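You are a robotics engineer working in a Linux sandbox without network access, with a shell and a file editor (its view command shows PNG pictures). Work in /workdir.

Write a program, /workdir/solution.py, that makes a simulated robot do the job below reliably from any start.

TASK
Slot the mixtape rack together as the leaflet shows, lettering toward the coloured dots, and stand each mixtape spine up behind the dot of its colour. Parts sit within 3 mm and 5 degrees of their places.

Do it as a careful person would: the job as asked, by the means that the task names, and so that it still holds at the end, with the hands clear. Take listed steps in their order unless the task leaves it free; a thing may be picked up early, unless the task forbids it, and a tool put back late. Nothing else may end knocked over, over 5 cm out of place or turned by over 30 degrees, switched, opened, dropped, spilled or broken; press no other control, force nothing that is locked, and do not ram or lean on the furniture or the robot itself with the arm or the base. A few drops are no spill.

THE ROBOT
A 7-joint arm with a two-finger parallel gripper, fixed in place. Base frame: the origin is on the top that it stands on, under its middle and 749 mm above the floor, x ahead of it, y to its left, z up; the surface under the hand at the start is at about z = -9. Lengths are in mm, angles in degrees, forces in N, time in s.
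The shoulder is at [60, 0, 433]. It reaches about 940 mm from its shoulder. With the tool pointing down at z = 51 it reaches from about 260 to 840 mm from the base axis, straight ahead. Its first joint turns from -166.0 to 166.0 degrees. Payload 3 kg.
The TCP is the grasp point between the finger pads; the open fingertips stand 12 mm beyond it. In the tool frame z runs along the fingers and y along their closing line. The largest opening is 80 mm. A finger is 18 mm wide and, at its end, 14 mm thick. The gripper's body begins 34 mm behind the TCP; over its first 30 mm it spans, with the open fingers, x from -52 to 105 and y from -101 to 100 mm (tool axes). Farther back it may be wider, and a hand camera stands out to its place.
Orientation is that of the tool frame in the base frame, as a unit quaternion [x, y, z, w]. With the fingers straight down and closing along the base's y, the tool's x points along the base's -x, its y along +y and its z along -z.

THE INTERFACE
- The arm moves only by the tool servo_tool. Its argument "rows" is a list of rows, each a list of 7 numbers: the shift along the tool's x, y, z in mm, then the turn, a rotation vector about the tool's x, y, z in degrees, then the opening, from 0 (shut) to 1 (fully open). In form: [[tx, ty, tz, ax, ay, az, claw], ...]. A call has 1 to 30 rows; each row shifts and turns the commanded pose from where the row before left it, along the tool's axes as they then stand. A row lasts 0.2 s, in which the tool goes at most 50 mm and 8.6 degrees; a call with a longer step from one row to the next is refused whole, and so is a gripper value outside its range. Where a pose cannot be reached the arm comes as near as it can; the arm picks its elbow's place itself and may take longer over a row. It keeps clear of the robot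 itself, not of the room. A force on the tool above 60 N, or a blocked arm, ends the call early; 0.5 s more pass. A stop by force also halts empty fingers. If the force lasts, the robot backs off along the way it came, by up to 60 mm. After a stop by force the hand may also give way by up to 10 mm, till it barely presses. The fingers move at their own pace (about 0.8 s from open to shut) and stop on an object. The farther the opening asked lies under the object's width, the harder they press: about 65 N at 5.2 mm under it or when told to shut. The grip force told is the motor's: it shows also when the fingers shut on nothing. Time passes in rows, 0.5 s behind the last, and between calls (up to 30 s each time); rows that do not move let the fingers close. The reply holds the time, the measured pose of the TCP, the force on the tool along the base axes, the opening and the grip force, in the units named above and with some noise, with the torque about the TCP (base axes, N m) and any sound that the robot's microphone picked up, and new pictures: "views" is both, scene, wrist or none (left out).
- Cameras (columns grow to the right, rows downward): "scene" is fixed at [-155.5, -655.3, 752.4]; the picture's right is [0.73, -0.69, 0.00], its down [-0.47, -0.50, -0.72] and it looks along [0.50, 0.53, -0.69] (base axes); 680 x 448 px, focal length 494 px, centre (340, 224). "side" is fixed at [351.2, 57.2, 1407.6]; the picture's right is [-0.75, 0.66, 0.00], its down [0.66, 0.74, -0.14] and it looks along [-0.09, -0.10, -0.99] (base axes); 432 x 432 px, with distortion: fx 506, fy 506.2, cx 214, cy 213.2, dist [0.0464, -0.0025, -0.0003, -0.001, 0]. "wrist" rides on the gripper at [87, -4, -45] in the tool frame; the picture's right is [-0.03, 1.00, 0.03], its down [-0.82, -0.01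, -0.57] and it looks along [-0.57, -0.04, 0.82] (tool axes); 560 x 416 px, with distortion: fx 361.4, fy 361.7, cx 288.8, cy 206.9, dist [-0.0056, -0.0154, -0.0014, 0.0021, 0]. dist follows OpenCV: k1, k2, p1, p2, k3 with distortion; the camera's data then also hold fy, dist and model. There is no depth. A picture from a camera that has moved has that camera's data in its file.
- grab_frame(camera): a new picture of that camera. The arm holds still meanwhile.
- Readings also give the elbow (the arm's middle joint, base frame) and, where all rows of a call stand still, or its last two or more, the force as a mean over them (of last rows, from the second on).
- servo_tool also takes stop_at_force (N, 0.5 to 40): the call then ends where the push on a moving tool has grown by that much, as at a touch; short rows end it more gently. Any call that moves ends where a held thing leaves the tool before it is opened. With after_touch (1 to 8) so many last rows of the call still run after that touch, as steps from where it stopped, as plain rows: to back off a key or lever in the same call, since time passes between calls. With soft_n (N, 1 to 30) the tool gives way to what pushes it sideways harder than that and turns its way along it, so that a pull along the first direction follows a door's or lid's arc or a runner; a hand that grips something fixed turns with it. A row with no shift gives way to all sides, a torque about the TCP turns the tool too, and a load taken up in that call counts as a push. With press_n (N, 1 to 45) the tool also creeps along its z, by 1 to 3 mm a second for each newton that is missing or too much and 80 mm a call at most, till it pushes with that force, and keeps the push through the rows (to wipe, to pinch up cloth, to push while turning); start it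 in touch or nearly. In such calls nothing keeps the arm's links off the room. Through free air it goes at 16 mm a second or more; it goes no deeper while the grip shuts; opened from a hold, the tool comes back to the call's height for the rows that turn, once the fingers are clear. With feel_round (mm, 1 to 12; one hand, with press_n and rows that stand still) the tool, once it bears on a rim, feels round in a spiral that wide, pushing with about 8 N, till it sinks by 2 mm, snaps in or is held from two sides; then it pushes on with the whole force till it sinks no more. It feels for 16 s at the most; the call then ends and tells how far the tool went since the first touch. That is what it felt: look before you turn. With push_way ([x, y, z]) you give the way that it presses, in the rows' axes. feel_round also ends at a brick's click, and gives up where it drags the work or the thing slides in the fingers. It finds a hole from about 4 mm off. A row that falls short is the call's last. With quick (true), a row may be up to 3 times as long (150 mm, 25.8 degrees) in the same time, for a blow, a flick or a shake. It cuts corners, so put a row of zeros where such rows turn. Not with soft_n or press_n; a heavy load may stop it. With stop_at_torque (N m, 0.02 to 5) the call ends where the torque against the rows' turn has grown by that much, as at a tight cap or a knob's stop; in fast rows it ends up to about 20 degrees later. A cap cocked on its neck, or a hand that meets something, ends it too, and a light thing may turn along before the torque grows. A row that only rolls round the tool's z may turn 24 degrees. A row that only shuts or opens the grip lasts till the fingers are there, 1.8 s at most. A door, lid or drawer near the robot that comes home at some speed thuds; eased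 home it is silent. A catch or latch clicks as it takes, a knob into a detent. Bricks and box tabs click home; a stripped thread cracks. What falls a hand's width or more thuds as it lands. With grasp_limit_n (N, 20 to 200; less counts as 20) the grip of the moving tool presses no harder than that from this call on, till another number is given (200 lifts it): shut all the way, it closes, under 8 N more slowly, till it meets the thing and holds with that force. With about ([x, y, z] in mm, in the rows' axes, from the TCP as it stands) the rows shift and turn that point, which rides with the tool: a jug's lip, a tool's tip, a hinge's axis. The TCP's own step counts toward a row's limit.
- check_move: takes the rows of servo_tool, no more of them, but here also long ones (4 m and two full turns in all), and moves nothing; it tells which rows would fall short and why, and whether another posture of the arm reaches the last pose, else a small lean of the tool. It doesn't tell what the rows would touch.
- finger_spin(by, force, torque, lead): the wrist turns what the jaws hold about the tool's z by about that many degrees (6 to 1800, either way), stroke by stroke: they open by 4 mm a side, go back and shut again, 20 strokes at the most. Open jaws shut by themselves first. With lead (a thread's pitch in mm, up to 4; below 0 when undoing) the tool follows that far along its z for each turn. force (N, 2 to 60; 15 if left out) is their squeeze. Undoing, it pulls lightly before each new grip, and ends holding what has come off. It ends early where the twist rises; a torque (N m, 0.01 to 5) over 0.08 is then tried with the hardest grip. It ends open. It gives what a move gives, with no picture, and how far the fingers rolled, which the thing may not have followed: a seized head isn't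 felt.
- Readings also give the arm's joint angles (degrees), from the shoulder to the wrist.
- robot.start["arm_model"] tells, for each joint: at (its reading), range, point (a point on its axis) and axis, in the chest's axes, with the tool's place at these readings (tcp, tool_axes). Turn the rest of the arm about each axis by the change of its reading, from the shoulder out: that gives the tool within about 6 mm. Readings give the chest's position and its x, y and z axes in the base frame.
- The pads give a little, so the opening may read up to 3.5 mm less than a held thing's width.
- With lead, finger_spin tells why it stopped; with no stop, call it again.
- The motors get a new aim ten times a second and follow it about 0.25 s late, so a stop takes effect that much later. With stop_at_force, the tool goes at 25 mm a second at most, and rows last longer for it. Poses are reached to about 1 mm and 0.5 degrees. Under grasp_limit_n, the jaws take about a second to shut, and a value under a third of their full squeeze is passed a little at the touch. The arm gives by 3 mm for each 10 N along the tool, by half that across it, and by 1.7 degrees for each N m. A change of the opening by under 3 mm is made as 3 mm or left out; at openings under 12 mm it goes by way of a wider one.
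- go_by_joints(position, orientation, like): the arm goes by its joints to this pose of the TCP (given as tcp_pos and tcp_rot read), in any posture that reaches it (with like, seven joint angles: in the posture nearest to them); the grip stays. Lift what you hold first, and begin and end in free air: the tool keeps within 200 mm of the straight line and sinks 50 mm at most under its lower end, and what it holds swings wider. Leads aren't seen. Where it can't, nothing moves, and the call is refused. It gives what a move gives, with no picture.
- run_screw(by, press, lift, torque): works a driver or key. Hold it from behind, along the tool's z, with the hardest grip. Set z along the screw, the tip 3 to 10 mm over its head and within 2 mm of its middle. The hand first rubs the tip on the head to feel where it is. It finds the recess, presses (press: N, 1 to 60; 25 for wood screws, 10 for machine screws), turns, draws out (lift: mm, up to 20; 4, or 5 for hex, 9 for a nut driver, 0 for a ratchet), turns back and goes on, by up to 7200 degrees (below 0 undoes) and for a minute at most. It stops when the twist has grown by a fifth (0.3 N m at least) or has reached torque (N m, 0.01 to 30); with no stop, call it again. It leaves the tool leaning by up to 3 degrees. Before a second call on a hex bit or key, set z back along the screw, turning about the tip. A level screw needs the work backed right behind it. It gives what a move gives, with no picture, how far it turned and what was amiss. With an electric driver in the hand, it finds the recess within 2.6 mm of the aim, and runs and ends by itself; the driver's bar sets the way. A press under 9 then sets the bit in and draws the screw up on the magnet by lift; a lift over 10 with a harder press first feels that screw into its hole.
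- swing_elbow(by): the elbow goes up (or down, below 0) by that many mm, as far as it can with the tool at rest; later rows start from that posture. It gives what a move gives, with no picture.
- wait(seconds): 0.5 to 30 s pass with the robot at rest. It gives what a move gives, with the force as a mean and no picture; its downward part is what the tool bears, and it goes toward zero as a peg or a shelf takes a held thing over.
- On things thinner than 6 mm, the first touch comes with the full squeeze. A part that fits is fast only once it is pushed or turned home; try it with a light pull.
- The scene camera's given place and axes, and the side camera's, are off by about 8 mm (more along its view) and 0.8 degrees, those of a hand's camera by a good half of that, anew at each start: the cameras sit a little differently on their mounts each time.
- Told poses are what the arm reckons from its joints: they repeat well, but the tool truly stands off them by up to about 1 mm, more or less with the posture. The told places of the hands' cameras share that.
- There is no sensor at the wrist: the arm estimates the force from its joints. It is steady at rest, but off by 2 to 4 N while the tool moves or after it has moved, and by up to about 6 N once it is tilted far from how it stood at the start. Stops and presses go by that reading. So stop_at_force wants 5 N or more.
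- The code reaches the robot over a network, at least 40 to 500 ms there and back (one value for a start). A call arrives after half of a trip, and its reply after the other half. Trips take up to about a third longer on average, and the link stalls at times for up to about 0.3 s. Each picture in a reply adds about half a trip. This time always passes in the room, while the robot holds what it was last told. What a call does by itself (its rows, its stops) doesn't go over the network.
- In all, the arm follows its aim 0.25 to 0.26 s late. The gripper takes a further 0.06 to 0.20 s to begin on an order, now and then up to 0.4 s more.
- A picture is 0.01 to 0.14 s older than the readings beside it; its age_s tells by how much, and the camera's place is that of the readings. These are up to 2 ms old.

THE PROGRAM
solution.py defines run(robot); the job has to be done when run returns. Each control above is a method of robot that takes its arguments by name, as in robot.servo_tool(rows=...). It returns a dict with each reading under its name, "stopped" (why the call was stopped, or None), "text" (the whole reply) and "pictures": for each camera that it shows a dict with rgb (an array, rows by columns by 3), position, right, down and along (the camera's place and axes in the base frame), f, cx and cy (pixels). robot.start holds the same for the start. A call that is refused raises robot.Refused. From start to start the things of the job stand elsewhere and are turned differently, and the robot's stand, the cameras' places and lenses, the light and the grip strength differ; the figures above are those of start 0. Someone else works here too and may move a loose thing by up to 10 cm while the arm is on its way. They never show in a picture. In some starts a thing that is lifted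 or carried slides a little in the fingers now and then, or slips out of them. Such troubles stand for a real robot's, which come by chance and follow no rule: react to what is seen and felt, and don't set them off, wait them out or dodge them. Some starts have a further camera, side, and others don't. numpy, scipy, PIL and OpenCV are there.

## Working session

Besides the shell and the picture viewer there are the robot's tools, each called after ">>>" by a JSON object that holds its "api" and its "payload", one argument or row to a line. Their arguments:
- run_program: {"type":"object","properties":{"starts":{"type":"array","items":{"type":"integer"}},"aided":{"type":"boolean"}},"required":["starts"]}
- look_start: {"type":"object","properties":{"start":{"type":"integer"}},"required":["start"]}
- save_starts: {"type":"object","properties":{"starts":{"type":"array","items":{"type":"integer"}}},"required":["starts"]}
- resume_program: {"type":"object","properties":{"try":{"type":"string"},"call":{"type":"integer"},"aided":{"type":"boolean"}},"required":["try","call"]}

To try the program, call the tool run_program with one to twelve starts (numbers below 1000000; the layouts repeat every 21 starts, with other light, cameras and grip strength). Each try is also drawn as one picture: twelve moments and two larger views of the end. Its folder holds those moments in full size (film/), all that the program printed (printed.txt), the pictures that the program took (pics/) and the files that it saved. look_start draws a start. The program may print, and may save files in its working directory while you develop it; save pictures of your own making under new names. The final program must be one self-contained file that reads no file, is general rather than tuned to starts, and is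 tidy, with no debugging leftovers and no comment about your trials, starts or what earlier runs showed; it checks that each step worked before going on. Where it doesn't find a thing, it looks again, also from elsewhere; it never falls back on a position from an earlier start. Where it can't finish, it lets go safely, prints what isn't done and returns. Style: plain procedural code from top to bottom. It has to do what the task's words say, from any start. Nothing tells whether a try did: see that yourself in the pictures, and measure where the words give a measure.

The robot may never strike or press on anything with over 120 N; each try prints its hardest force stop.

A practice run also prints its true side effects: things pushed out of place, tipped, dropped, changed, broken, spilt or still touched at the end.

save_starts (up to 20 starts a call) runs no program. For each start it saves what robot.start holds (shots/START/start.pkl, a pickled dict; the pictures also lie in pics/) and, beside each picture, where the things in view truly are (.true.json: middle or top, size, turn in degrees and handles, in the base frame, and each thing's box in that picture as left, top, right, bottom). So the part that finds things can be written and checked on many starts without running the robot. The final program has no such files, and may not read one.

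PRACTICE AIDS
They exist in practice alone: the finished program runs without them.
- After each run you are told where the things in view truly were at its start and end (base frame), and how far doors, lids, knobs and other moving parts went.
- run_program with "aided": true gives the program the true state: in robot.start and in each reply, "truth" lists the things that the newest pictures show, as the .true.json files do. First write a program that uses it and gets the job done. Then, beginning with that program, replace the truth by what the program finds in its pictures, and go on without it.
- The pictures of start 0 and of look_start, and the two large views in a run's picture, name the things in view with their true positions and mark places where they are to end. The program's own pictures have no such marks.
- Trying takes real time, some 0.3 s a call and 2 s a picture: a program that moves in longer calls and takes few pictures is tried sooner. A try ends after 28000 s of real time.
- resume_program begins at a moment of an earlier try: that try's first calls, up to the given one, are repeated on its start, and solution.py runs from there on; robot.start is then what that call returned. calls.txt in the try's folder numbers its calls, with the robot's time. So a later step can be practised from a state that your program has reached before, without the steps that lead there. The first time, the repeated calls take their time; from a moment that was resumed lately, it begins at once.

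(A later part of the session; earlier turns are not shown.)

```bash
cd /workdir && cat src/g_survey* src/h_grasp*
```

```text
# ---------------------------------------------------------------- looking round

# Views of the kit: the point looked at in the base's frame, the distance, the bearing and the slant.
BASE_VIEWS = [(10, 0, 370, 180, 8), (-10, 0, 350, 0, 12)]
PART_VIEWS = [(0, 270, 340, 0, 12), (0, 230, 360, -90, 22), (0, -210, 340, -90, 22), (0, -300, 340, 0, 12),
              (0, -250, 360, 90, 22), (0, 210, 340, 90, 22)]


def base_in(world, view, near):
    """The bare base as one picture of the hand camera shows it near a point, or None."""
    scales = world["scale"] * np.array([0.94, 0.98, 1.02, 1.06])
    for likeness, pose, scale in base_candidates(view, near, 400, range(0, 180, 3), scales, 3)[:4]:
        eye = view["camera"][:3, 3]
        base = guess("base", shift(*(pose[:3, 3] - eye) * (world["scale"] / scale - 1)) @ pose, (6, 6, 15, 0.7, 0.7, 2))
        fit(world, [view], [base], reaches=(5, 5, 3, 3, 2, 2))
        log("base_in", round(likeness, 2), round(base["match"], 2), round(base["shown"]), six_of(base["pose"]))  #dev
        if likeness > 0.35 and base["match"] > 0.65 and base["shown"] > 100:
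            return base["pose"]
    return None


def find_base(robot, world):
    """Looks where the fixed cameras suggest the base, and then all round."""
    hints = [base_candidates(view_of(robot.grab_frame(camera=name)["pictures"][name]), (300, 0, 0), 720,
                             range(0, 180, 4), [world["scale"]], 4)[0]
             for name in robot.start["pictures"] if name != "wrist"]
    places = [pose for _, pose, _ in sorted(hints, key=lambda hint: -hint[0])]
    for place in places + [turn(z=angle) @ shift(x=430) for angle in (0, -40, 40, -80, 80)]:
        outward = np.degrees(np.arctan2(place[1, 3], place[0, 3]))
        bearing = heading(place) + 180 * (np.cos(np.radians(heading(place) - outward)) < 0)
        view = look(robot, world, place[:3, 3], 430, bearing, 15)
        pose = base_in(world, view, place[:3, 3]) if view else None
        if pose is not None:
            return pose, view
    raise Trouble("the rack's base is nowhere to be seen")


def patch_colours(world, views, points):
    """The colours at some points, for each picture that shows most of them."""
    seen = [visible(world, view, points, world["things"]) for view in views]
    return [colours_at(view, project(view, points[None, shown]))[0] + 1
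            for view, shown in zip(views, seen) if shown.mean() > 0.6]


def ring_colour(world, views, base, bay, radius):
    """The colour on a circle round the middle of a bay's dot."""
    angles = np.arange(12) * np.pi / 6
    ring = np.c_[DOT_X + radius * np.cos(angles), bay + radius * np.sin(angles), np.full(12, BASE_TOP)]
    return typical(patch_colours(world, views, moved(base, ring * world["scale"])))


def typical(patches):
    """The usual colour of a patch, from those pictures in which glare washes it out least."""
    colours = sorted((np.median(patch, 0) for patch in patches), key=lambda colour: -np.ptp(np.log(colour)))
    return np.median(colours[:2], 0) if colours else np.ones(3)


def dottiness(world, views, base):
    return np.median([np.ptp(np.log(ring_colour(world, views, base, bay, 2) / ring_colour(world, views, base, bay, 7.5)))
                      for bay in BAYS])


def views_of(robot, world, frame, plan):
    views = [look(robot, world, moved(frame, [(x, y, 30)])[0], distance, heading(frame) + bearing, slant)
             for x, y, distance, bearing, slant in plan]
    return [view for view in views if view]


def calibrated(world, views, scale):
    """Copies of the world and the views with base, scale and camera mount fitted, beginning with a guess of the scale."""
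    world, views = dict(world, scale=scale), [dict(view) for view in views]
    base, hits = guess("base", world["kit"], BASE_SPREAD), []
    for number, view in enumerate(views):
        pose = base_in(world, view, world["kit"][:3, 3])
        if pose is not None:
            alone = guess("base", pose @ turn(z=180 * (apart(pose, world["kit"])[1] > 90)), BASE_SPREAD)
            hits += [(number, 0, dict(hit, thing=base)) for _, _, hit in all_hits(world, [view], [alone], [], 2)]
    for reach in (100, 10, 2):
        adjust(world, views, [base], hits, reach, True)
    fit(world, views, [base], reaches=(4, 2.5, 2), calibrate=True)
    log("calibrated", scale, round(world["scale"], 3), round(base["pose"][2, 3], 1), round(base["match"], 3))  #dev
    return dict(world, base=base, things=[base], level=base["pose"][2, 3]), views


def measure_base(robot, world):
    """Finds the base and its front, and measures on it the kit's scale and how the hand camera truly sits."""
    pose, view = find_base(robot, world)
    pose = max((pose, pose @ turn(z=180)), key=lambda way_round: dottiness(world, [view], way_round))
    kit = shift(*pose[:3, 3]) @ turn(z=heading(pose))
    world.update(kit=kit, floor=kit[2, 3] + 125)
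    views = [view] + views_of(robot, world, kit, BASE_VIEWS)
    best, views = max((calibrated(world, views, scale) for scale in np.arange(0.91, 1.04, 0.02)),
                      key=lambda trial: trial[0]["base"]["match"])
    if len(views) < 2 or best["base"]["match"] < 0.7:
        raise Trouble("the pictures of the base don't agree")
    world.update(best, floor=best["level"] + 125)
    return views


def feel_level(robot, world, views):
    """Touches a rib of the base, which gives its height more surely than the pictures do, and fits the camera to that."""
    base = world["base"]
    find_parts(world, views, 0.55)
    world.update(floor=world["level"], headroom=TRAVEL_HEIGHT)
    rib = base["pose"] @ shift(0, BAYS[3] / 2 * world["scale"], RIB_TOP * world["scale"])
    error = press(robot, world, base, rib, 8, 26)
    log("level", world["level"], "touch", error)  #dev
    world["mount"] = shift(*np.mean([view["tool"][2, :3] for view in views], 0) * error) @ world["mount"]
    for view in views:
        view.update(slack=np.eye(4), camera=view["tool"] @ world["mount"])
    base.update(guess("base", raised(base["pose"], error), (8, 8, 0.3, 0.1, 0.1, 3)))
    fit(world, views, [base], reaches=(7, 5, 3, 5, 3, 2, 2), calibrate=True)
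    world.update(things=[base], level=base["pose"][2, 3])


def survey(robot, world):
    """Finds the base, the parts and the colours of the mixtapes and the dots."""
    views = measure_base(robot, world)
    base, clearest = world["base"], world["base"]["match"]
    views += views_of(robot, world, base["pose"], PART_VIEWS)
    fit(world, views, [base], reaches=(6, 4, 2.5, 2), calibrate=True)
    world["level"] = base["pose"][2, 3]
    feel_level(robot, world, views)
    if base["match"] < clearest - 0.07:
        raise Trouble("the pictures of the base don't agree with what was felt")
    world["good match"] = 0.86 * base["match"]
    for least in (world["good match"], 0.7):
        find_parts(world, views, least)
        fit(world, views, world["things"], reaches=(3, 2, 2), calibrate=True)
    world.update(kit=base["pose"], level=base["pose"][2, 3], floor=base["pose"][2, 3])
    log("mount", six_of(inverse(world["told_mount"]) @ world["mount"]), round(world["scale"], 3), six_of(base["pose"]), [round(float(t["match"]), 2) for t in world["things"]])  #dev
    read_tapes(world, views)
    read_dots(robot, world, views)
    dump(world, views)  #dev


def read_dots(robot, world, views):
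    """Takes the dots' colours. In full light two may look alike; they are looked at from all sides, so the hand shades them."""
    base = world["base"]["pose"]
    for count, (slant, bearing) in enumerate(itertools.product((35, 12, 50), (180, 0, 90, -90, 135, -45, 45, -135))):
        world["dots"] = tints([ring_colour(world, views, base, bay, 1.2) for bay in BAYS])
        unlike, pair = min((np.linalg.norm(world["dots"][a] - world["dots"][b]), (a, b))
                           for a, b in itertools.combinations(range(len(BAYS)), 2))
        log("dots", unlike, pair)  #dev
        if unlike > 0.25:
            break
        x, y = np.array([DOT_X, BAYS[pair[count % 2]]]) * world["scale"]
        views += views_of(robot, world, base, [(x, y, 160, bearing, slant)])


def forget(world, thing):
    world["things"] = [other for other in world["things"] if other is not thing]


def rack_shape(world):
    """The base with all that is set in it, as one shape."""
    back = inverse(placed(world, world["base"], None))
    return shape([dict(part, frame=back @ placed(world, thing, None) @ part["frame"]) for thing in world["things"]
                  if thing is world["base"] or thing.get("job") for part in thing["form"]["prisms"]])


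def refit(world, views, thing, spread, nudges=(), least=0.6, enough=0):
    """Measures a thing afresh where it is believed to be and, if it matches poorly, at places nudged from there.

    Tells whether it was found, or None if the pictures don't show enough of it. What is set in the base goes with it.
    """
    whole = thing is world["base"]
    rides = [other is thing or bool(whole and other.get("job")) for other in world["things"]]
    others = [other for other, along in zip(world["things"], rides) if not along]
    form, pivot = rack_shape(world) if whole else thing["form"], guess(thing["kind"], thing["pose"], 0, thing["held"])["pivot"]
    best = None
    for nudge in [np.eye(4), *nudges]:
        trial = dict(guess(thing["kind"], thing["pose"] @ pivot @ nudge @ inverse(pivot), spread, thing["held"]), form=form)
        fit(world, [dict(view) for view in views], [trial], others, (12, 8, 5, 3, 2) if thing["held"] else (7, 4, 3, 2, 2))
        trial["evidence"] = trial["shown"] * (trial["match"] - 0.5)
        if best is None or trial["evidence"] > best["evidence"] + 0.04 * best["shown"] + 0.7:
            best = trial
        if trial["shown"] < 2 or (trial is best and trial["match"] > 0.87 and (thing["held"] or np.allclose(nudge, np.eye(4)))):
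            break
    log("  refit", thing["kind"], "held" * thing["held"], six_of(inverse(thing["pose"] @ pivot) @ best["pose"] @ pivot), round(best["match"], 2), round(best["shown"]))  #dev
    if best["match"] < least or best["shown"] < enough:
        return None if best["shown"] < max(enough, 15) else False
    change = best["pose"] @ inverse(thing["pose"])
    for other in itertools.compress(world["things"], rides):
        other["pose"] = change @ other["pose"]
    return True


def find_rack(world, views):
    """Measures the base, with all that is set in it, and searches round its place if it matches poorly there."""
    base = world["base"]
    if refit(world, views, base, RACK_SPREAD, AROUND, 0.77) is not False:
        return
    trace(views)
    form = rack_shape(world)
    points, tangents = moved(placed(world, base, None), form["points"][::16]), form["tangents"][::16] @ base["pose"][:3, :3].T
    seen = [visible(world, view, points, [dict(base, form=form)]) for view in views]
    shifts = np.array([shift(x, y) for x, y in itertools.product(range(-114, 115, 3), repeat=2) if np.hypot(x, y) < 115])
    found = []
    for angle in np.arange(-30, 31, 1.5):
        changes = base["pose"] @ shifts @ turn(z=angle) @ inverse(base["pose"])
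        likeness = sum(support(view, changes, points[some], tangents[some])[0].sum(1) for view, some in zip(views, seen))
        found.append((likeness.max(), shifts[likeness.argmax()] @ turn(z=angle)))
    nudges = [nudge for _, nudge in sorted(found, key=lambda entry: -entry[0])[:4]]
    if not refit(world, views, base, RACK_SPREAD, nudges, 0.5):
        raise Trouble("the rack can't be found again")


def take_stock(world, views, least):
    """Brings what is known about the rack and the loose parts into line with new pictures."""
    find_rack(world, views)
    for part in world["things"][1:]:
        if part.get("job"):
            found = part["kind"] != "tape" or refit(world, views, part, SEATED_SPREAD["tape"], least=0.45)
        elif part.get("fallen"):
            found = refit(world, views, part, FALLEN_SPREAD, (), least - 0.03, 30)
        else:
            found = refit(world, views, part, STANDING_SPREAD[part["kind"]], AROUND[:4], 0.66, 30)
        if found is False:
            forget(world, part)
    find_parts(world, views, least)
    read_tapes(world, views)


def read_tapes(world, views):
    """Adds to what is known of each mixtape's colour, from the rims of its spine and ends."""
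    along, rim = np.linspace(-0.47, 0.47, 24), (-0.35, 0.35)
    patches = [(along, rim, [1]), ([-0.5], rim, 0.6 + along / 2), ([0.5], rim, 0.6 + along / 2)]
    for tape in parts_of(world, "tape"):
        for patch in patches + [(along, [side], [0.92]) for side in (-0.5, 0.5) if tape.get("fallen")]:
            tape["colours"] = tape.get("colours", []) + patch_colours(world, views, face_points(world, tape, *patch))


def right_way_up(world, views, tape):
    """A mixtape that has fallen, with its frame set so that z points away from its label and to its spine."""
    turned = dict(tape, pose=tape["pose"] @ shift(z=size_of(world, "tape")[2]) @ turn(y=180))
    return max((tape, turned), key=lambda one: max(lettering(world, views, one, side) or 0 for side in (-1, 1))
               + 0.3 * one["pose"][2, 2] ** 3)


def look_round(robot, world, point, bearings, least):
    """Looks at the place under a point from several sides, for parts that have been moved or have fallen."""
    frame = shift(*point[:2], world["level"]) @ turn(z=heading(world["kit"]))
    views = views_of(robot, world, frame, [(0, 0, 370, bearing, 22) for bearing in bearings])
    if views:
        take_stock(world, views, least)
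        for kind in COUNT:
            while len(views) > 2 and missing(world, kind) and (part := find_fallen(world, views, kind, point, least - 0.03)):
                world["things"].append(right_way_up(world, views, part) if kind == "tape" else part)
                read_tapes(world, views)


def face_points(world, part, xs, ys, zs):
    """A grid on a part, given in shares of its length, thickness and height."""
    return moved(part["pose"], np.array(list(itertools.product(xs, ys, zs))) * size_of(world, part["kind"]))


def tints(colours):
    """Hue and saturation, freed of the light's own colour, as points whose distance tells how unlike they are."""
    palest = min(colours, key=lambda colour: np.ptp(np.log(colour)))
    colours = np.array(colours) / (palest if np.ptp(np.log(palest)) < 0.2 else 1)
    red, green, blue = colours.T / colours.max(1)
    points = np.c_[red - (green + blue) / 2, (green - blue) * 0.866]
    saturation = np.linalg.norm(points, axis=1, keepdims=True)
    return np.c_[points / (saturation + 0.07), 0.7 * saturation]


def lettering(world, views, part, side):
    """How much writing the pictures show on one face of the sign or on a mixtape's label; None if they don't show it."""
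    reach, height = (0.28, 0.78) if part["kind"] == "sign" else (0.1, 0.27)
    points = face_points(world, part, np.linspace(-reach, reach, 90), [side / 2], height + np.array([-0.06, 0, 0.06]))
    facing = [view for view in views if unit(view["camera"][:3, 3] - points.mean(0)) @ part["pose"][:3, 1] * side > 0.12]
    contrasts = [abs(np.diff(np.log(patch[:, 0] + 25))).mean() for patch in patch_colours(world, facing, points)]
    return np.median(contrasts) if contrasts else None


# ---------------------------------------------------------------- choosing a grip

GRIP_DEPTH = {"divider": 7, "sign": 8, "rail": 5, "tape": 5}
WAY_IN = [shift(z=height) for height in range(20, 130, 20)]

# The tray, about the base's place on it: its holders and rim as low boxes, and spots between them that are flat.
TRAY = [(-62, 62, 222, 395, 0, 16), (40, 120, -405, -215, 0, 10), (-120, -40, -405, -235, 0, 10),
        (-165, 165, 405, 412, 0, 3), (-165, 165, -412, -405, 0, 3), (158, 165, -412, 412, 0, 3), (-165, -158, -412, 412, 0, 3)]
TRAY += [(x - 13, x + 13, y - 23, y + 23, 0, 15) for x in (-132, 132) for y in (-113, 113)]
FLAT_SPOTS = [(x, y) for x in (-110, 110) for y in (250, 300, 345)] + [(-100, 0), (100, 0), (0, -290), (0, -345)]


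def raised(pose, height):
    return shift(z=height) @ pose


def is_board(part):
    return part["kind"] in ("sign", "rail")


def tilt(pose):
    return np.degrees(np.arccos(np.clip(pose[2, 2], -1, 1)))


def seats(world, job):
    """The poses in the rack that are right for a job's part."""
    base, kind = world["base"]["pose"], job["kind"]
    seat = base @ shift(*np.r_[job["at"], SEAT_Z[kind]] * world["scale"]) @ turn(z=-90 * (kind in ("sign", "rail")))
    return [seat] if kind == "sign" else [seat, seat @ turn(z=180)]


def tray_boxes(world):
    return [scaled_box(world, world["kit"], limits) for limits in TRAY] + world["bad spots"]


def surroundings(world, thing):
    """Boxes that the hand must keep clear of when it is at a part. The table shows where a part lies deeper than the tray."""
    pose, half = bounds(world, thing)
    floor = min(world["floor"], pose[2, 3] - abs(pose[2, :3]) @ half)
    return obstacles(dict(world, floor=floor), thing) + STAND + [scaled_box(world, world["kit"], (-165, 165, -412, 412, -30, 0))]


def finger_room(world, thing, tool, width):
    """How much wider than a part the fingers open round it: at most so far that they stand half way to its neighbours."""
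    boxes = surroundings(world, thing)
    return next((room for room in (15, 11, 8, 5.5, 4.5) if box_gap([tool], fingers(width + 2 * room)[:1], boxes)[0] > -1), 3.5)


def standing_places(world, thing):
    """Poses on the tray's flat spots, with their prices.

    A part that is far from upright may be stood on end first, if a slanting grip on its top edge can follow there.
    """
    length, thickness, height = size_of(world, thing["kind"])
    ends = (0, -1, 1) if tilt(thing["pose"]) > 40 and not is_board(thing) else (0,)
    places, boxes = [], obstacles(dict(world, floor=-400), thing) + tray_boxes(world) + STAND
    for (x, y), angle, end in itertools.product(FLAT_SPOTS, range(0, 360, 30), ends):
        stance = shift(z=length / 2) @ turn(y=-90 * end) @ shift(z=-height / 2) if end else np.eye(4)
        pose = world["kit"] @ shift(x * world["scale"], y * world["scale"]) @ turn(z=angle) @ stance
        gap = box_gap([np.eye(4)], [bounds(world, dict(thing, pose=pose))], boxes)[0]
        price = 30 / gap + np.linalg.norm((pose - thing["pose"])[:2, 3]) / 300 if gap > 6 else np.inf
        if end and gap > 6:
            tool = pose @ shift(end * (length / 2 - 20), 0, height - 5) @ turn(y=180 + 45 * end)
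            price += 6 + 40 * (abs(thing["pose"][2, 0]) > 0.9) + rough_price(world, surroundings(world, thing), tool, thickness)
        if price < np.inf:
            places.append((price, pose))
    return places


def way_out(world, thing):
    """Shifts that take a part out of its holder, and from under the robot's stand where that overhangs it."""
    pose, half = bounds(world, thing)
    for aside in (0, -15, 15, -30, 30, -45, 45):
        sideways = unit(np.cross([0, 0, 1], pose[:3, 0])) * aside
        way = [shift(z=18)] + [shift(*sideways + [0, 0, height]) for height in range(20, 150, 20)]
        if box_gap(way[1:], [(pose, half)], STAND).min() > 8:
            return way
    return [shift(z=height) for height in range(20, 150, 20)]


def upright_grips(world, thing, leans):
    """Grips on the faces of a standing part. With a lean, the fingers tip the part about its lower edge as they shut.

    A grip has the tool's pose in the part's frame ("hold"), the part's pose once it is gripped ("from"), the width
    between the fingers then ("span"), and the width that they need to get round it ("round").
    """
    kind = thing["kind"]
    length, thickness, height = size_of(world, kind)
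    step, usual = (15, 45) if length > 200 else (7, 16)
    most, grips = int((length / 2 - 18) // step) * step, []
    for offset, flip, pitch, lean in itertools.product(range(-most, most + 1, step), (0, 180), range(-50, 51, 10), leans):
        depth = GRIP_DEPTH[kind] - (tip_depth(pitch) - tip_depth(0)) * (kind == "rail")
        grips.append({"price": (offset / usual) ** 2 + abs(pitch) / 7 + (pitch / 35) ** 4 + lean ** 2 / 4,
                      "hold": shift(offset, 0, height - depth) @ turn(z=flip) @ turn(y=180 + pitch),
                      "from": thing["pose"] @ turn(x=lean), "span": thickness,
                      "round": thickness + 2 * height * np.radians(abs(lean))})
    return grips


def tip_depth(pitch):
    """How far the lowest corner of a pitched finger lies under the TCP."""
    return 12 * np.cos(np.radians(pitch)) + 9 * abs(np.sin(np.radians(pitch)))


def grip_sides(world, thing):
    """The ways to take a part: by its faces from either long edge, or by its long edges from either face.

    Each has a frame on the side that the fingers come from, the width between them, and the depths, the places
    along the part and the leans that they may have.
    """
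    length, thickness, height = size_of(world, thing["kind"])
    steps, leans = np.array([0, -0.5, 0.5, -1, 1]), (0, -12, 12, -25, 25, -38, 38, -50, 50)
    sides = [(shift(z=height), thickness, (17, 10), steps * (length / 2 - 15 - 15 * (thing["kind"] == "divider")), leans),
             (turn(x=180), thickness, (17, 10), steps * 26, leans)]
    edges = {"tape": [(height, steps * 42)], "divider": [(height, steps * 25), (height * 45 / 61, (-47, 47))]}
    for side, (span, offsets) in itertools.product((-1, 1), edges.get(thing["kind"], [])):
        depths = (thickness + 6, thickness - 1.5, 7) if span == height else (7,)
        sides.append((shift(0, -side * thickness / 2, height - span / 2) @ turn(x=90 * side), span, depths, offsets, leans[:3]))
    return sides


def all_grips(world, thing):
    """Grips on a part that lies anyhow. With a lean, the part swings into line with the fingers as they shut and lift."""
    grips = []
    for side, span, depths, offsets, leans in grip_sides(world, thing):
        for offset, flip, pitch, depth, lean in itertools.product(offsets, (0, 180), range(-75, 76, 15), depths, leans):
            middle, angle = side @ shift(offset, 0, -depth / 2), np.radians(abs(lean))
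            hold = middle @ shift(z=-depth / 2) @ turn(z=flip) @ turn(y=180 + pitch) @ shift(9 * np.sign(pitch), 0, -12)
            start = thing["pose"] @ middle @ turn(x=lean) @ inverse(middle)
            slant = 180 - tilt(start @ hold)
            if slant < 80 and depth - span / 2 * angle > 5 + abs(lean) / 7:
                price = (offset / 35) ** 2 + (slant / 35) ** 2 + abs(lean) * (0.2 + abs(pitch) / 200) + 2 * depths.index(depth) ** 2
                grips.append({"price": price, "hold": hold, "from": start, "span": span,
                              "round": span / np.cos(angle) + depth * np.tan(angle)})
    return grips


def ladder(world, kind, hold, pose, way):
    """What it costs to hold a part at a pose and along a way from there, and the postures for that."""
    part = bounds(world, {"kind": kind, "pose": inverse(hold)})
    return posture_chain(world, np.array([np.eye(4)] + way) @ pose @ hold, HAND + [part])


def crampedness(world, boxes, tool, way, width):
    """A price for how near the hand comes to the boxes on its way; infinite where it would touch them."""
    tools = np.array([np.eye(4)] + way[:4]) @ tool
    gap = box_gap(tools[:1], fingers(width), boxes + tray_boxes(world))[0] * 3 + 7
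    for some in (tools[:1], tools[1:]):
        if gap > 1:
            gap = min(gap, box_gap(some, HAND, boxes).min(), box_gap(some, fingers(width), boxes).min() * 3 + 10)
    return 6 * max(1 - gap / 12, 0) ** 2 if gap > 1 else np.inf


def rough_price(world, boxes, tool, width):
    """About what it would cost to grip at a pose of the tool, or at the same with the fingers swapped."""
    prices = [(crampedness(world, boxes, one, WAY_IN, width), one) for one in (tool, tool @ turn(z=180))]
    return min((price + posture_chain(world, [one], HAND)[0] for price, one in prices if price < np.inf), default=np.inf)


def best_move(world, thing, grips, goals, refused=()):
    """The cheapest grip that takes a part to one of the goals, each a (price, pose), or None.

    The grip comes back with its whole "price", the number of its "goal" and the "way" out of the part's place.
    """
    kind, way, best, patience = thing["kind"], way_out(world, thing), {"price": np.inf}, 150
    own, boxes = [bounds(world, dict(thing, pose=np.eye(4)))], surroundings(world, thing)
    for grip in sorted(grips, key=lambda grip: grip["price"]):
        hold, price = grip["hold"], grip["price"] + min(price for price, _ in goals)
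        if price > best["price"] or patience < 0:
            break
        if any(np.allclose(hold, other) for other in refused) or box_gap([hold], HAND, own)[0] < 2:
            continue
        price += crampedness(world, boxes, grip["from"] @ hold, way, grip["round"])
        cost, leaving = ladder(world, kind, hold, grip["from"], way) if price < best["price"] else (np.inf, [])
        price += cost - min(price for price, _ in goals)
        for number in np.argsort([price for price, _ in goals]):
            total = price + goals[number][0]
            if total < best["price"]:
                total += crampedness(world, boxes, goals[number][1] @ hold, WAY_IN, grip["span"])
            if total < best["price"]:
                patience -= best["price"] < 25
                cost, arriving = ladder(world, kind, hold, goals[number][1], WAY_IN)
                total += cost + (np.linalg.norm(leaving[-1] - arriving[-1]) / 200 if len(arriving) > 3 else np.inf)
            if total < best["price"]:
                best = dict(grip, price=total, goal=number, way=way)
    return best if "goal" in best else None


def freeing_stroke(world, thing, tried):
    """The shift by which a part that lies flat is best drawn to where a grip across it has room, or None."""
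    pose, half = bounds(world, thing)
    if abs(pose[2, 1]) < 0.85 or is_board(thing) or pose[2, 3] > world["level"] + 32:
        return None
    boxes, choices = surroundings(world, thing), []
    tool = shift(*pose[:3, 3] + [0, 0, 14 - half[1]]) @ turn(z=heading(pose)) @ turn(y=180)
    for angle, distance in itertools.product(range(0, 360, 15), (30, 55, 80, 105, 130)):
        stroke = (world["kit"] @ turn(z=angle))[:3, 0] * distance
        way = [shift(*part) for part in np.linspace(0, stroke, 8)]
        gaps, steps = (box_gap(way, [(raised(pose, 2), half)], some)
                       for some in (obstacles(dict(world, floor=-400), thing), tray_boxes(world)))
        if gaps.min() > min(gaps[0], 8) - 1:
            price = distance / 60 + 3 * (steps.min() < min(steps[0], 0) - 1) + rough_price(world, boxes, way[-1] @ tool, 80)
            choices.append((price + 6 * sum(unit(other) @ unit(stroke) > 0.9 for other in tried), stroke))
    price, stroke = min(choices, key=lambda choice: choice[0], default=(np.inf, None))
    return stroke if price < 18 else None


def move_to_seat(world, thing, job):
    goals = [(0, seat) for seat in seats(world, job)]
    for leans in ((0,), (-3, 3, -6, 6)) if tilt(thing["pose"]) < 20 else ():
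        move = best_move(world, thing, upright_grips(world, thing, leans), goals, job["failed grips"])
        if move:
            return move
    return None
```

```bash
cd /workdir && cat src/i_work*
```

```text
# ---------------------------------------------------------------- taking a part and putting it in

# Heights over its seat at which a part is aimed a last time and at which its way down is corrected.
STAGES = {"divider": (40, 31, 23, 19), "sign": (50, 41, 28, 22), "rail": (50, 41, 28, 22), "tape": (58, 52, 16, 4)}
# Heights over its seat under which a part has entered its joint, and under which it may be let go.
ENTERED = {"divider": 14.2, "sign": 26, "rail": 26, "tape": 9}
SET = {"divider": 5, "sign": 12, "rail": 12, "tape": 3.5}
BOARD_PROBES = [(x, 0) for x in (0, 4, -4, 8, -8, 12, -12)]
PROBES = {"divider": [(0, 0), (0, 0), (1.5, 0), (-1.5, 0), (0, 0.8), (0, -0.8), (3, 0), (-3, 0)],
          "sign": BOARD_PROBES, "rail": BOARD_PROBES, "tape": [(0, 0), (0, 0), (2, 1), (-2, -1), (3, -1), (-3, 1)]}
LENGTHWISE = [shift(x=side * x) for x in (5, 10, 16, 22, 28) for side in (-1, 1)]
AROUND = [shift(x, y) for x in (0, -4, 4) for y in (0, -3, 3, -6, 6)][1:]
SLIDES = [shift(x, 0, z) @ turn(y=pitch) for pitch in (0, -4, 4) for z in (0, -3, -6, -9) for x in (0, -3, 3, -7, 7)]


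def lower(robot, world, poses, force, pace=1.2):
    """Lowers the tool in stages, each making up for the error of the last. Tells whether it got to the end."""
    for pose in poses:
        world["aim"] = world["tool"]
        if not slide(robot, world, (pose, pace), stop_at_force=force):
            return False
    return True


def over(tool, *heights):
    """Poses over one of the tool. They lie as straight up as can be without a shift along the fingers' closing line."""
    up = unit(np.array([0, 0, 1]) - tool[2, 1] * tool[:3, 1])
    return [shift(*up * height) @ tool for height in heights]


def hover(robot, world, thing, spot, doubt, stroke=(0, 0, 0)):
    """Brings the shut fingers over a spot, with room for a stroke from there. Returns the tool's pose at the spot."""
    stroke = [shift(*part) for part in np.linspace(stroke, 0, int(np.linalg.norm(stroke) // 25) + 1)]
    way, boxes, choices = np.array(stroke + [shift(z=height) for height in (25, 50, 75)]), surroundings(world, thing), []
    for angle, lean in itertools.product(range(0, 360, 30), (0, -15, 15)):
        tool = raised(spot @ turn(z=angle) @ turn(y=180 + lean) @ shift(z=-12), 8 * np.sin(np.radians(abs(lean))))
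        gap = min(box_gap(way @ tool, HAND, boxes + [bounds(world, thing)]).min(), box_gap(way @ tool, fingers(0), boxes).min() + 10)
        cost, postures = posture_chain(world, way @ tool, HAND) if gap > 3 else (np.inf, [])
        if len(postures) == len(way):
            choices.append((cost + abs(lean) + 20 * max(1 - gap / (10 + doubt), 0), tool, postures[-1]))
    if not choices:
        raise Trouble("the fingers can't reach the spot to press on")
    _, tool, posture = min(choices, key=lambda choice: choice[0])
    set_opening(robot, world, 1.2)
    travel(robot, world, posture)
    slide(robot, world, (raised(tool, doubt + 4), 5), stop_at_force=12)
    return tool


def press(robot, world, thing, spot, force, doubt):
    """Presses with shut fingers on a spot whose height is known to within `doubt`. Returns how much higher it is felt."""
    tool, felt = hover(robot, world, thing, spot, doubt), [np.inf]
    while len(felt) < 6 and not (len(felt) > 1 and abs(felt[-1] - felt[-2]) < 0.7):
        lower(robot, world, [raised(tool, -doubt - 0.4 * force)], force, 1.5)
        if not world["reply"]["stopped"]:
            felt.append(np.inf)
            break
        felt.append(world["tool"][2, 3] - tool[2, 3])
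        slide(robot, world, (raised(tool, felt[-1] + 3), 2))
    log("  felt", np.array(felt))  #dev
    slide(robot, world, (raised(tool, 75), 15))
    if felt[-1] > doubt + 2:
        raise Trouble("the fingers did not meet the spot where it was seen")
    return felt[-1]


def look_at_board(robot, world, board):
    """Measures the sign or the rail from both sides. The sign's frame is set so that its lettering faces -y."""
    views = views_of(robot, world, board["pose"], [(0, 0, 370, bearing, 18) for bearing in (90, -90)])
    if views and not refit(world, views, board, STANDING_SPREAD[board["kind"]], LENGTHWISE):
        raise Trouble("it is not where it was")
    if board["kind"] == "sign":
        front, back = (lettering(world, views, board, side) for side in (-1, 1))
        log("lettering", front, back)  #dev
        if front is None and back is None:
            raise Trouble("neither of its faces can be seen")
        if (front or 0.07) < (back or 0.07):
            board["pose"] = board["pose"] @ turn(z=180)


def holds(world, part):
    return abs(world["reply"]["gripper_width"] - part["move"]["span"] + 1) < 3


def check_hold(world, part):
    if not holds(world, part):
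        raise Trouble("the fingers don't hold it")


def pull_free(robot, world, part):
    """Draws a held part out of its holder. One that is wedged askew would lift the tray, so it is tipped out."""
    tool, length = world["aim"], size_of(world, part["kind"])[0]
    if slide(robot, world, (raised(tool, 6), 1.5), (raised(tool, 18), 3), stop_at_force=9):
        return
    pose = tool @ part["pose"]
    straighten = turn(z=-np.clip((heading(world["kit"]) - heading(pose) + 45) % 90 - 45, -2, 2))
    for end in sorted((-1, 1), key=lambda end: -end * inverse(part["pose"])[0, 3]):
        check_hold(world, part)
        slide(robot, world, (tool, 2), stop_at_force=20)
        corner = pose @ shift(x=end * length / 2)
        for angle in (6.5, 8.5, 11):
            log("  stuck", world["reply"]["force"], world["reply"]["gripper_width"], world["reply"]["stopped"])  #dev
            tipped = raised(corner, -1.5) @ turn(y=end * angle) @ inverse(corner) @ tool
            slide(robot, world, (tipped, 0.8), (tipped @ straighten, 1), stop_at_force=28)
            if world["reply"]["stopped"]:
                break
            if world["reply"]["force"][2] > -9 and slide(robot, world, (raised(world["aim"], 16), 2), stop_at_force=9):
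                return
    raise Trouble("it is stuck in its holder")


def look_closely(robot, world, part):
    """Measures a part from where the hand stands over it."""
    before = part["pose"]
    if part.get("fallen"):
        spread, nudges, least = np.full(6, 0.7), (), 0.7
    elif is_board(part):
        spread, nudges, least = (0.3, 1, 0.5, 0.7, 0.1, 1), (), 0.57
    else:
        spread, nudges, least = STANDING_SPREAD[part["kind"]], AROUND + LENGTHWISE, 0.7
    if not refit(world, [snap(robot, world)], part, spread, nudges, least) or apart(before, part["pose"])[0] > 7:
        forget(world, part)
        raise Trouble("it is not where it was")


def take(robot, world, part, job, move):
    """Grips a part and lifts it."""
    hold, lean = move["hold"], inverse(part["pose"]) @ move["from"]
    postures = ladder(world, part["kind"], hold, move["from"], move["way"])[1]
    way = move["way"][:len(postures) - 1]
    log("take", part["kind"], six_of(hold), six_of(lean)[3], move["goal"], len(way), round(move["price"], 1))  #dev
    job["failed grips"].append(hold)
    set_opening(robot, world, 44 if move["span"] < 25 else 80)
    travel(robot, world, postures[:5][-1])
    job["failed grips"].pop()
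    look_closely(robot, world, part)
    tool = part["pose"] @ lean @ hold
    set_opening(robot, world, min(move["round"] + finger_room(world, part, tool, move["round"]), 80))
    stages = over(tool, 32, 27, 22, 0)
    world["way back"] = stages[:1] + [step @ tool for step in way[2:5]]
    if slide(robot, world, (raised(way[1] @ stages[0], -20), 5), stop_at_force=8):
        lower(robot, world, stages[1:], 8, 1.5 if part.get("fallen") else 4)
    if apart(tool, world["tool"])[0] > 3.5 or not move["span"] - 4 < set_opening(robot, world, 0) < move["round"] + 2:
        log("  missed", six_of(inverse(tool) @ world["tool"]), world["reply"]["gripper_width"], world["reply"]["force"])  #dev
        job["failed grips"].append(hold)
        raise Trouble("the fingers did not get round it")
    log("  width", world["reply"]["gripper_width"], round(move["span"], 1), world["reply"]["force"])  #dev
    part["move"] = dict(move, way=way, **{"from": part["pose"] @ lean})
    part.update(held=True, job=None, pose=pose_of(six_of(inverse(world["tool"]) @ tool) * [1, 0, 1, 0, 1, 0]) @ inverse(hold))
    pull_free(robot, world, part)
    slide(robot, world, *[(step @ tool, 5) for step in way[1:]], stop_at_force=10)
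    log("  lifted", world["reply"]["force"], world["reply"]["gripper_width"], world["reply"]["stopped"])  #dev
    dev_drop(robot, world, part, job)  #dev
    check_hold(world, part)
    if world["reply"]["stopped"] or world["reply"]["force"][2] < -12:
        raise Trouble("it caught on something")


def look_at_held(robot, world, part):
    """Measures how a part sits in the fingers. Returns the picture."""
    check_hold(world, part)
    view = snap(robot, world)
    if is_board(part):
        refit(world, [view], part, (0.01, 0.5, 0.6, 0.15, 0.4, 0.15), [shift(y=0.8), shift(y=-0.8)] + SLIDES[::5])
    elif abs(part["pose"][1, 1]) > 0.7:
        refit(world, [view], part, (1.5, 0.5, 1.5, 0.2, 1.5, 0.2), SLIDES)
    else:
        refit(world, [view], part, (1.5, 1.5, 0.5, 0.5, 0.2, 1.5), [UPRIGHT @ slip @ inverse(UPRIGHT) for slip in SLIDES])
    true_error(world, part)  #dev
    return view


def push_home(robot, world, part, home):
    """Lowers the held part into its seat, gently till it has entered its joint. Returns how far it stays above."""
    kind = part["kind"]
    lower(robot, world, [raised(home, height) for height in STAGES[kind][1:] + (-2,)], 9)
    left = world["tool"][2, 3] - home[2, 3]
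    log("  end", six_of(inverse(home) @ world["tool"]), world["reply"]["stopped"], world["reply"]["force"])  #dev
    for force in (20, 30, 40):
        if left > ENTERED[kind] or (left < 1 and (force > 20 or kind == "tape")):
            break
        lower(robot, world, [raised(home, -3 - 0.35 * force)], force, 1)
        left = world["tool"][2, 3] - home[2, 3]
        log("  pressed", force, six_of(inverse(home) @ world["tool"]), world["reply"]["stopped"], world["reply"]["force"])  #dev
    return world["tool"][2, 3] - home[2, 3]


def let_go(robot, world, part, pose):
    part.update(held=False, pose=pose)
    span = part["move"]["span"]
    set_opening(robot, world, min(span + max(finger_room(world, part, world["tool"], span), 4), 80))
    slide(robot, world, (over(world["aim"], 26)[0], 4), stop_at_force=10)
    slide(robot, world, (raised(world["aim"], 46), 15))


def carry(robot, world, part, job, pose):
    """Takes the held part through free air to over a pose."""
    postures = ladder(world, part["kind"], inverse(part["pose"]), pose, WAY_IN)[1]
    job["failed grips"].append(part["move"]["hold"])
    if len(postures) < 4:
        raise Trouble("this grip doesn't reach its place")
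    travel(robot, world, postures[-1])
    job["failed grips"].pop()


def bring_over(robot, world, part, job):
    """Carries the held part over its seat, and follows a rack that has been moved. Returns the tool's pose at the seat."""
    for _ in range(3):
        carry(robot, world, part, job, seats(world, job)[part["move"]["goal"]])
        find_rack(world, [look_at_held(robot, world, part)])
        home = seats(world, job)[part["move"]["goal"]] @ inverse(part["pose"])
        if np.linalg.norm((home - world["tool"])[:2, 3]) < 10 and apart(home, world["tool"])[1] < 5:
            return home
    raise Trouble("the rack keeps showing in other places")


def put_in(robot, world, part, job):
    kind, number = part["kind"], part["move"]["goal"]
    for probe in PROBES[kind]:
        home = bring_over(robot, world, part, job)
        top = world["tool"][2, 3] - home[2, 3]
        clear_of_sign = shift(*world["base"]["pose"][:3, 0] * -6 * (kind == "tape")) @ home
        slide(robot, world, (raised(clear_of_sign, top), 3), (raised(clear_of_sign, STAGES[kind][0]), 5), stop_at_force=9)
        view = look_at_held(robot, world, part)
        if kind != "tape":
            find_rack(world, [view])
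        home = seats(world, job)[number] @ shift(*probe) @ inverse(part["pose"])
        if apart(home, clear_of_sign)[0] < 15 + np.linalg.norm(probe):
            left = push_home(robot, world, part, home)
            check_hold(world, part)
            if left < SET[kind]:
                part.update(job=job, fallen=False)
                return let_go(robot, world, part, raised(seats(world, job)[number], max(left, 0)))
        slide(robot, world, (raised(world["aim"], top + home[2, 3] - world["tool"][2, 3]), 5), stop_at_force=15)
    raise Trouble("it does not go in")


def look_at_fallen(robot, world, part):
    """Measures from all sides a part that lies or stands outside the holders."""
    frame = shift(*bounds(world, part)[0][:3, 3] - [0, 0, 30]) @ turn(z=heading(world["kit"]))
    distance = 220 + size_of(world, part["kind"])[0] / 2.5
    views = views_of(robot, world, frame, [(0, 0, distance, bearing, 28) for bearing in (45, 135, -135, -45)])
    nudges = [pose_of(np.eye(6)[axis] * step) for axis in range(6) for step in (-5, 5)]
    if not (views and refit(world, views, part, FALLEN_SPREAD, nudges, world["good match"] - 0.05)):
        forget(world, part)
        raise Trouble("it is not where it was")


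def stand_up(robot, world, part, job):
    """Sets a part down on a flat spot of the tray, upright or a step nearer to that. Tells whether a grip was found."""
    places = standing_places(world, part)
    move = best_move(world, part, all_grips(world, part), places, job["failed grips"]) if places else None
    if move is None:
        return False
    place = places[move["goal"]][1]
    log("stand up", tilt(part["pose"]), "to", six_of(inverse(world["kit"]) @ place))  #dev
    take(robot, world, part, job, move)
    carry(robot, world, part, job, place)
    look_at_held(robot, world, part)
    tool = place @ inverse(part["pose"])
    if slide(robot, world, (raised(tool, 25), 5), stop_at_force=8):
        lower(robot, world, over(tool, 8, -6), 6, 0.7)
    check_hold(world, part)
    log("  set down", six_of(inverse(tool) @ world["tool"]), world["tool"][2, 3] - tool[2, 3], world["reply"]["stopped"], world["reply"]["force"])  #dev
    if world["tool"][2, 3] - tool[2, 3] > 4.5:
        world["bad spots"].append(bounds(world, dict(part, pose=place)))
        raise Trouble("something is in the way where it was to stand")
    let_go(robot, world, part, place)
    part["fallen"], job["failed grips"] = True, []
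    return True


def drag_free(robot, world, part, job):
    """Draws a flat part by a fingertip to where the hand has room for a grip. Tells whether there is such a place."""
    stroke = freeing_stroke(world, part, job["failed strokes"])
    if stroke is None:
        return False
    job["failed strokes"].append(stroke)
    pose, half = bounds(world, part)
    tool = hover(robot, world, part, raised(shift(*pose[:3, 3]), half[1] / abs(pose[2, 1])), 6, stroke)
    lower(robot, world, [raised(tool, -5)], 6, 0.7)
    world["aim"] = tool = world["tool"]
    slide(robot, world, (shift(*stroke) @ tool, 4.5), press_n=7, push_way=(-tool[2, :3]).tolist())
    log("  dragged", stroke, (world["tool"] - tool)[:3, 3], world["reply"]["stopped"], world["reply"]["force"])  #dev
    part["pose"] = shift(*(world["tool"] - tool)[:3, 3]) @ part["pose"]
    job["failed grips"], world["aim"] = [], world["tool"]
    slide(robot, world, (raised(world["aim"], 75), 10))
    return True


def seat_of(world, part):
    return min(seats(world, part["job"]), key=lambda seat: apart(seat, part["pose"])[1])


def misfit(world, part):
    """How far the two lower corners of a part in the rack are from their places, along the part's axes."""
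    corners = np.array([(-0.5, 0, 0), (0.5, 0, 0)]) * size_of(world, part["kind"])
    return moved(inverse(seat_of(world, part)) @ part["pose"], corners) - corners


def sits_right(world, part):
    off = misfit(world, part)
    return np.linalg.norm(off.mean(0)) < 2.7 and abs(off).max() < 3.5


def seen_in_seat(world, views, part):
    """Measures the rack and a part in it, which may stand high or aslant. Tells whether it is there."""
    length = size_of(world, part["kind"])[0]
    tilts = [shift(z=rise) @ turn(y=side * np.degrees(2 * rise / length)) for rise in (3, 6, 10) for side in (-1, 0, 1)]
    find_rack(world, views)
    part["pose"] = seat_of(world, part)
    seen = refit(world, views, part, SEATED_SPREAD[part["kind"]], tilts)
    log("  misfit", misfit(world, part).ravel())  #dev
    return seen


def settle(robot, world, part):
    """Looks at a part that has been let go in the rack, and presses down an end of it that stands high."""
    length, _, height = size_of(world, part["kind"])
    if not is_board(part) and seen_in_seat(world, [snap(robot, world)], part) and abs(misfit(world, part)).max() < 1.6:
        return
    for force, tolerated in ((20, 1.6), (30, 2), (36, 2.3), (36, 2.3), (0, np.inf)):
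        plan = [(0, part["job"]["at"][1], 320, bearing, 36) for bearing in (-30, 30)]
        views = views_of(robot, world, world["base"]["pose"], plan)
        if not (views and seen_in_seat(world, views, part)):
            forget(world, part)
            raise Trouble("it isn't seen in its place")
        off = misfit(world, part)
        if off[:, 2].max() < tolerated:
            break
        spot = part["pose"] @ shift(0.32 * length * np.clip(off[1, 2] - off[0, 2], -1, 1), 0, height)
        press(robot, world, part, spot, force, 6 + off[:, 2].max())
    if not sits_right(world, part):
        part["sits wrong"] = part["kind"] == "tape"
        raise Trouble("it doesn't sit right")


# ---------------------------------------------------------------- the job

# Places round the base at which to look for a part that is missing.
RACK_VIEWS = [(0, 90, 340, -30, 30), (0, 0, 380, 0, 10), (0, -90, 340, 30, 30)]
SEARCH = [(0, 0), (0, 300), (0, -300), (-170, 0), (-150, 400), (-150, -400), (150, -450), (100, 480)]


def sort_tapes(world):
    """Gives each mixtape that has no bay yet the free bay whose dot is most like it."""
    tapes = parts_of(world, "tape")
    if tapes:
        unlike = ((tints([typical(tape["colours"]) for tape in tapes])[:, None] - world["dots"]) ** 2).sum(2)
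        given = [[tape.get("bay") == bay for bay in BAYS] for tape in tapes]
        for tape, number in zip(tapes, linear_sum_assignment(unlike - 100 * np.array(given))[1]):
            tape["bay"] = BAYS[number]


def in_the_way(world, job):
    """The parts that have fallen on a job's seat or over it."""
    seat = bounds(world, {"kind": job["kind"], "pose": seats(world, job)[0]})
    return [thing for thing in world["things"] if thing.get("fallen") and not thing["held"]
            and box_gap([np.eye(4)] + WAY_IN, [seat], [bounds(world, thing)]).min() < 1]


def part_for(world, job):
    """The part for a job. Of like ones, that which is in or on the job's seat already, else the nearest that stands."""
    seat = seats(world, job)[0]
    if job["kind"] == "tape":
        return next((tape for tape in parts_of(world, "tape") if tape.get("bay") == job["at"][1]), None)
    free = ([part for part in in_the_way(world, job) if part["kind"] == job["kind"]]
            or [part for part in parts_of(world, job["kind"]) if (part.get("job") or job) is job])
    return min(free, key=lambda part: apart(part["pose"], seat)[0] + 9 * tilt(part["pose"]), default=None)


def search(robot, world, job):
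    """Looks in one place after another, and less strictly each time, till the part for a job is known."""
    for step, (x, y) in enumerate(SEARCH + SEARCH[:3]):
        if not missing(world, "tape"):
            sort_tapes(world)
        if part_for(world, job):
            break
        look_round(robot, world, moved(world["kit"], [(x, y, 0)])[0], (0, 110, -110), world["good match"] - 0.012 * step)
    if job["kind"] == "tape":
        sort_tapes(world)
    return part_for(world, job)


def is_in_seat(world, part, job):
    """Whether a part is so near to its seat that at most a push is wanting."""
    offs = [apart(part["pose"] @ turn(z=angle), seats(world, job)[0]) for angle in (0, 180)]
    return any(distance < 18 and angle < (6 if part["kind"] == "tape" else 15) for distance, angle in offs)


def do_job(robot, world, job):
    """Gets a job's part into its seat. Tells whether that could be begun: the part may be lost or out of reach."""
    part = search(robot, world, job)
    for step in range(8 if part else 0):
        if is_in_seat(world, part, job) and not part.pop("sits wrong", False):
            part.update(job=job, fallen=False)
            settle(robot, world, part)
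            return True
        part["job"] = None
        if tilt(part["pose"]) < 5 and any(other is not part for other in in_the_way(world, job)):
            break
        if part.get("fallen"):
            look_at_fallen(robot, world, part)
        if is_board(part) and tilt(part["pose"]) < 20:
            look_at_board(robot, world, part)
        move = move_to_seat(world, part, job)
        if move:
            take(robot, world, part, job, move)
            put_in(robot, world, part, job)
        elif step > 0 and tilt(part["pose"]) < 5:
            break
        elif not stand_up(robot, world, part, job) and not drag_free(robot, world, part, job):
            break
    print(f"{job['name']}: " + ("no grip brings it to its place" if part else "it isn't seen anywhere"))
    log("TROUBLE", job["name"], "no grip" if part else "not seen")  #dev
    return False


def rise(robot, world):
    """Takes the hand up from the work, by the way that it came down."""
    legs = [(pose, 4) for pose in world.pop("way back", [])
            if pose[2, 3] > world["tool"][2, 3] and apart(pose, world["tool"])[0] < 110]
    last = legs[-1][0] if legs else world["aim"]
    slide(robot, world, *legs, (raised(last, max(world["floor"] + 230 - last[2, 3], 0)), 5), stop_at_force=12)


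def back_off(robot, world):
    """Frees the hand and takes it up. A part that it still holds is put back where it came from."""
    part = next((thing for thing in world["things"] if thing["held"]), None)
    if part and holds(world, part):
        origin, way = part["move"]["from"], part["move"]["way"]
        tools = [step @ origin @ inverse(part["pose"]) for step in way[::-1] + [shift(z=-2)]]
        if np.linalg.norm((tools[-1] - world["tool"])[:2, 3]) > 50:
            rise(robot, world)
            postures = ladder(world, part["kind"], inverse(part["pose"]), origin, way)[1]
            if len(postures) < 4:
                raise Trouble("it can't be put back")
            travel(robot, world, postures[-1])
        slide(robot, world, *[(tool, 2) for tool in tools if tool[2, 3] < world["tool"][2, 3]], (tools[-1], 2), stop_at_force=8)
        let_go(robot, world, part, origin)
    elif part:
        forget(world, part)
    if world["opening"] == 0 and world["reply"]["gripper_width"] > 1:
        set_opening(robot, world, min(world["reply"]["gripper_width"] + 5, 80))
    rise(robot, world)


def work_at(robot, world, job):
    """Tries a job till it is done, with a fresh look round after each trouble. Tells whether it is done."""
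    for _ in range(8):
        try:
            if "trouble at" in world:
                back_off(robot, world)
                look_round(robot, world, world.pop("trouble at"), (0, 90, 180, -90), world["good match"])
                true_changes(world)  #dev
            return do_job(robot, world, job)
        except (Trouble, robot.Refused) as trouble:
            print(f"{job['name']}: {trouble}")
            log("TROUBLE", job["name"], trouble, six_of(world["tool"]))  #dev
            dev_trouble()  #dev
            world.setdefault("trouble at", world["tool"][:3, 3])
    return False


def urgency(world, job):
    """How much harder a mixtape is to put in once the other bays are full."""
    tape = part_for(world, job)
    now = tape and move_to_seat(world, tape, job)
    if not now:
        return -np.inf
    others = [guess("tape", seats(world, dict(job, at=(0, bay)))[0], 0) for bay in BAYS if bay != tape["bay"]]
    later = move_to_seat(dict(world, things=world["things"] + others), tape, job)
    return later["price"] - now["price"] if later else np.inf


def jobs_left(world, jobs):
    return [job for job in jobs if not any(part.get("job") is job and sits_right(world, part) for part in world["things"])]


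def build(robot, world, jobs):
    """Puts the rack together in its order and fills it. Then checks it all, and mends what is amiss."""
    for _ in range(4):
        if not jobs_left(world, jobs):
            break
        for kind in ("divider", "sign", "rail", "tape"):
            left = [job for job in jobs_left(world, jobs) if job["kind"] == kind]
            if kind == "tape":
                left.sort(key=lambda job: -urgency(world, job))
            if not all([work_at(robot, world, job) for job in left]):
                break
        back_off(robot, world)
        take_stock(world, views_of(robot, world, world["base"]["pose"], RACK_VIEWS), world["good match"])
        log("FINAL", np.array([np.linalg.norm(misfit(world, part).mean(0)) for part in world["things"] if part.get("job")]))  #dev


def run(robot):
    DEV["robot"] = robot  #dev
    places = [("divider", f"divider {number}", (0, y)) for number, y in enumerate(SLOTS[::-1], 1)]
    places += [("sign", "the sign", (NOTCH_X, 0)), ("rail", "the front rail", (-NOTCH_X, 0))]
    places += [("tape", f"the mixtape for dot {number}", (0, y)) for number, y in enumerate(BAYS, 1)]
    jobs = [{"kind": kind, "name": name, "at": at, "failed grips": [], "failed strokes": []} for kind, name, at in places]
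    mount = inverse(told_tool(robot.start)) @ told_camera(robot.start["pictures"]["wrist"])
    world = {"told_mount": mount, "opening": 80, "bad spots": []}
    note(world, robot.start, told_tool(robot.start))
    for _ in range(3):
        try:
            if "dots" not in world:
                world.update(mount=mount, scale=0.97, things=[], floor=300, headroom=0)
                slide(robot, world, (raised(world["aim"], max(380 - world["aim"][2, 3], 0)), 30))
                survey(robot, world)
            build(robot, world, jobs)
            break
        except (Trouble, robot.Refused) as trouble:
            print(f"Trouble: {trouble}")
            log("TROUBLE", trouble)  #dev
    try:
        back_off(robot, world)
    except (Trouble, robot.Refused) as trouble:
        print(f"The hand could not be taken clear: {trouble}")
    left = [job["name"] for job in jobs_left(world, jobs)]
    print("Not done: " + ", ".join(left) if left else "The rack is built and all mixtapes are in their places.")
```

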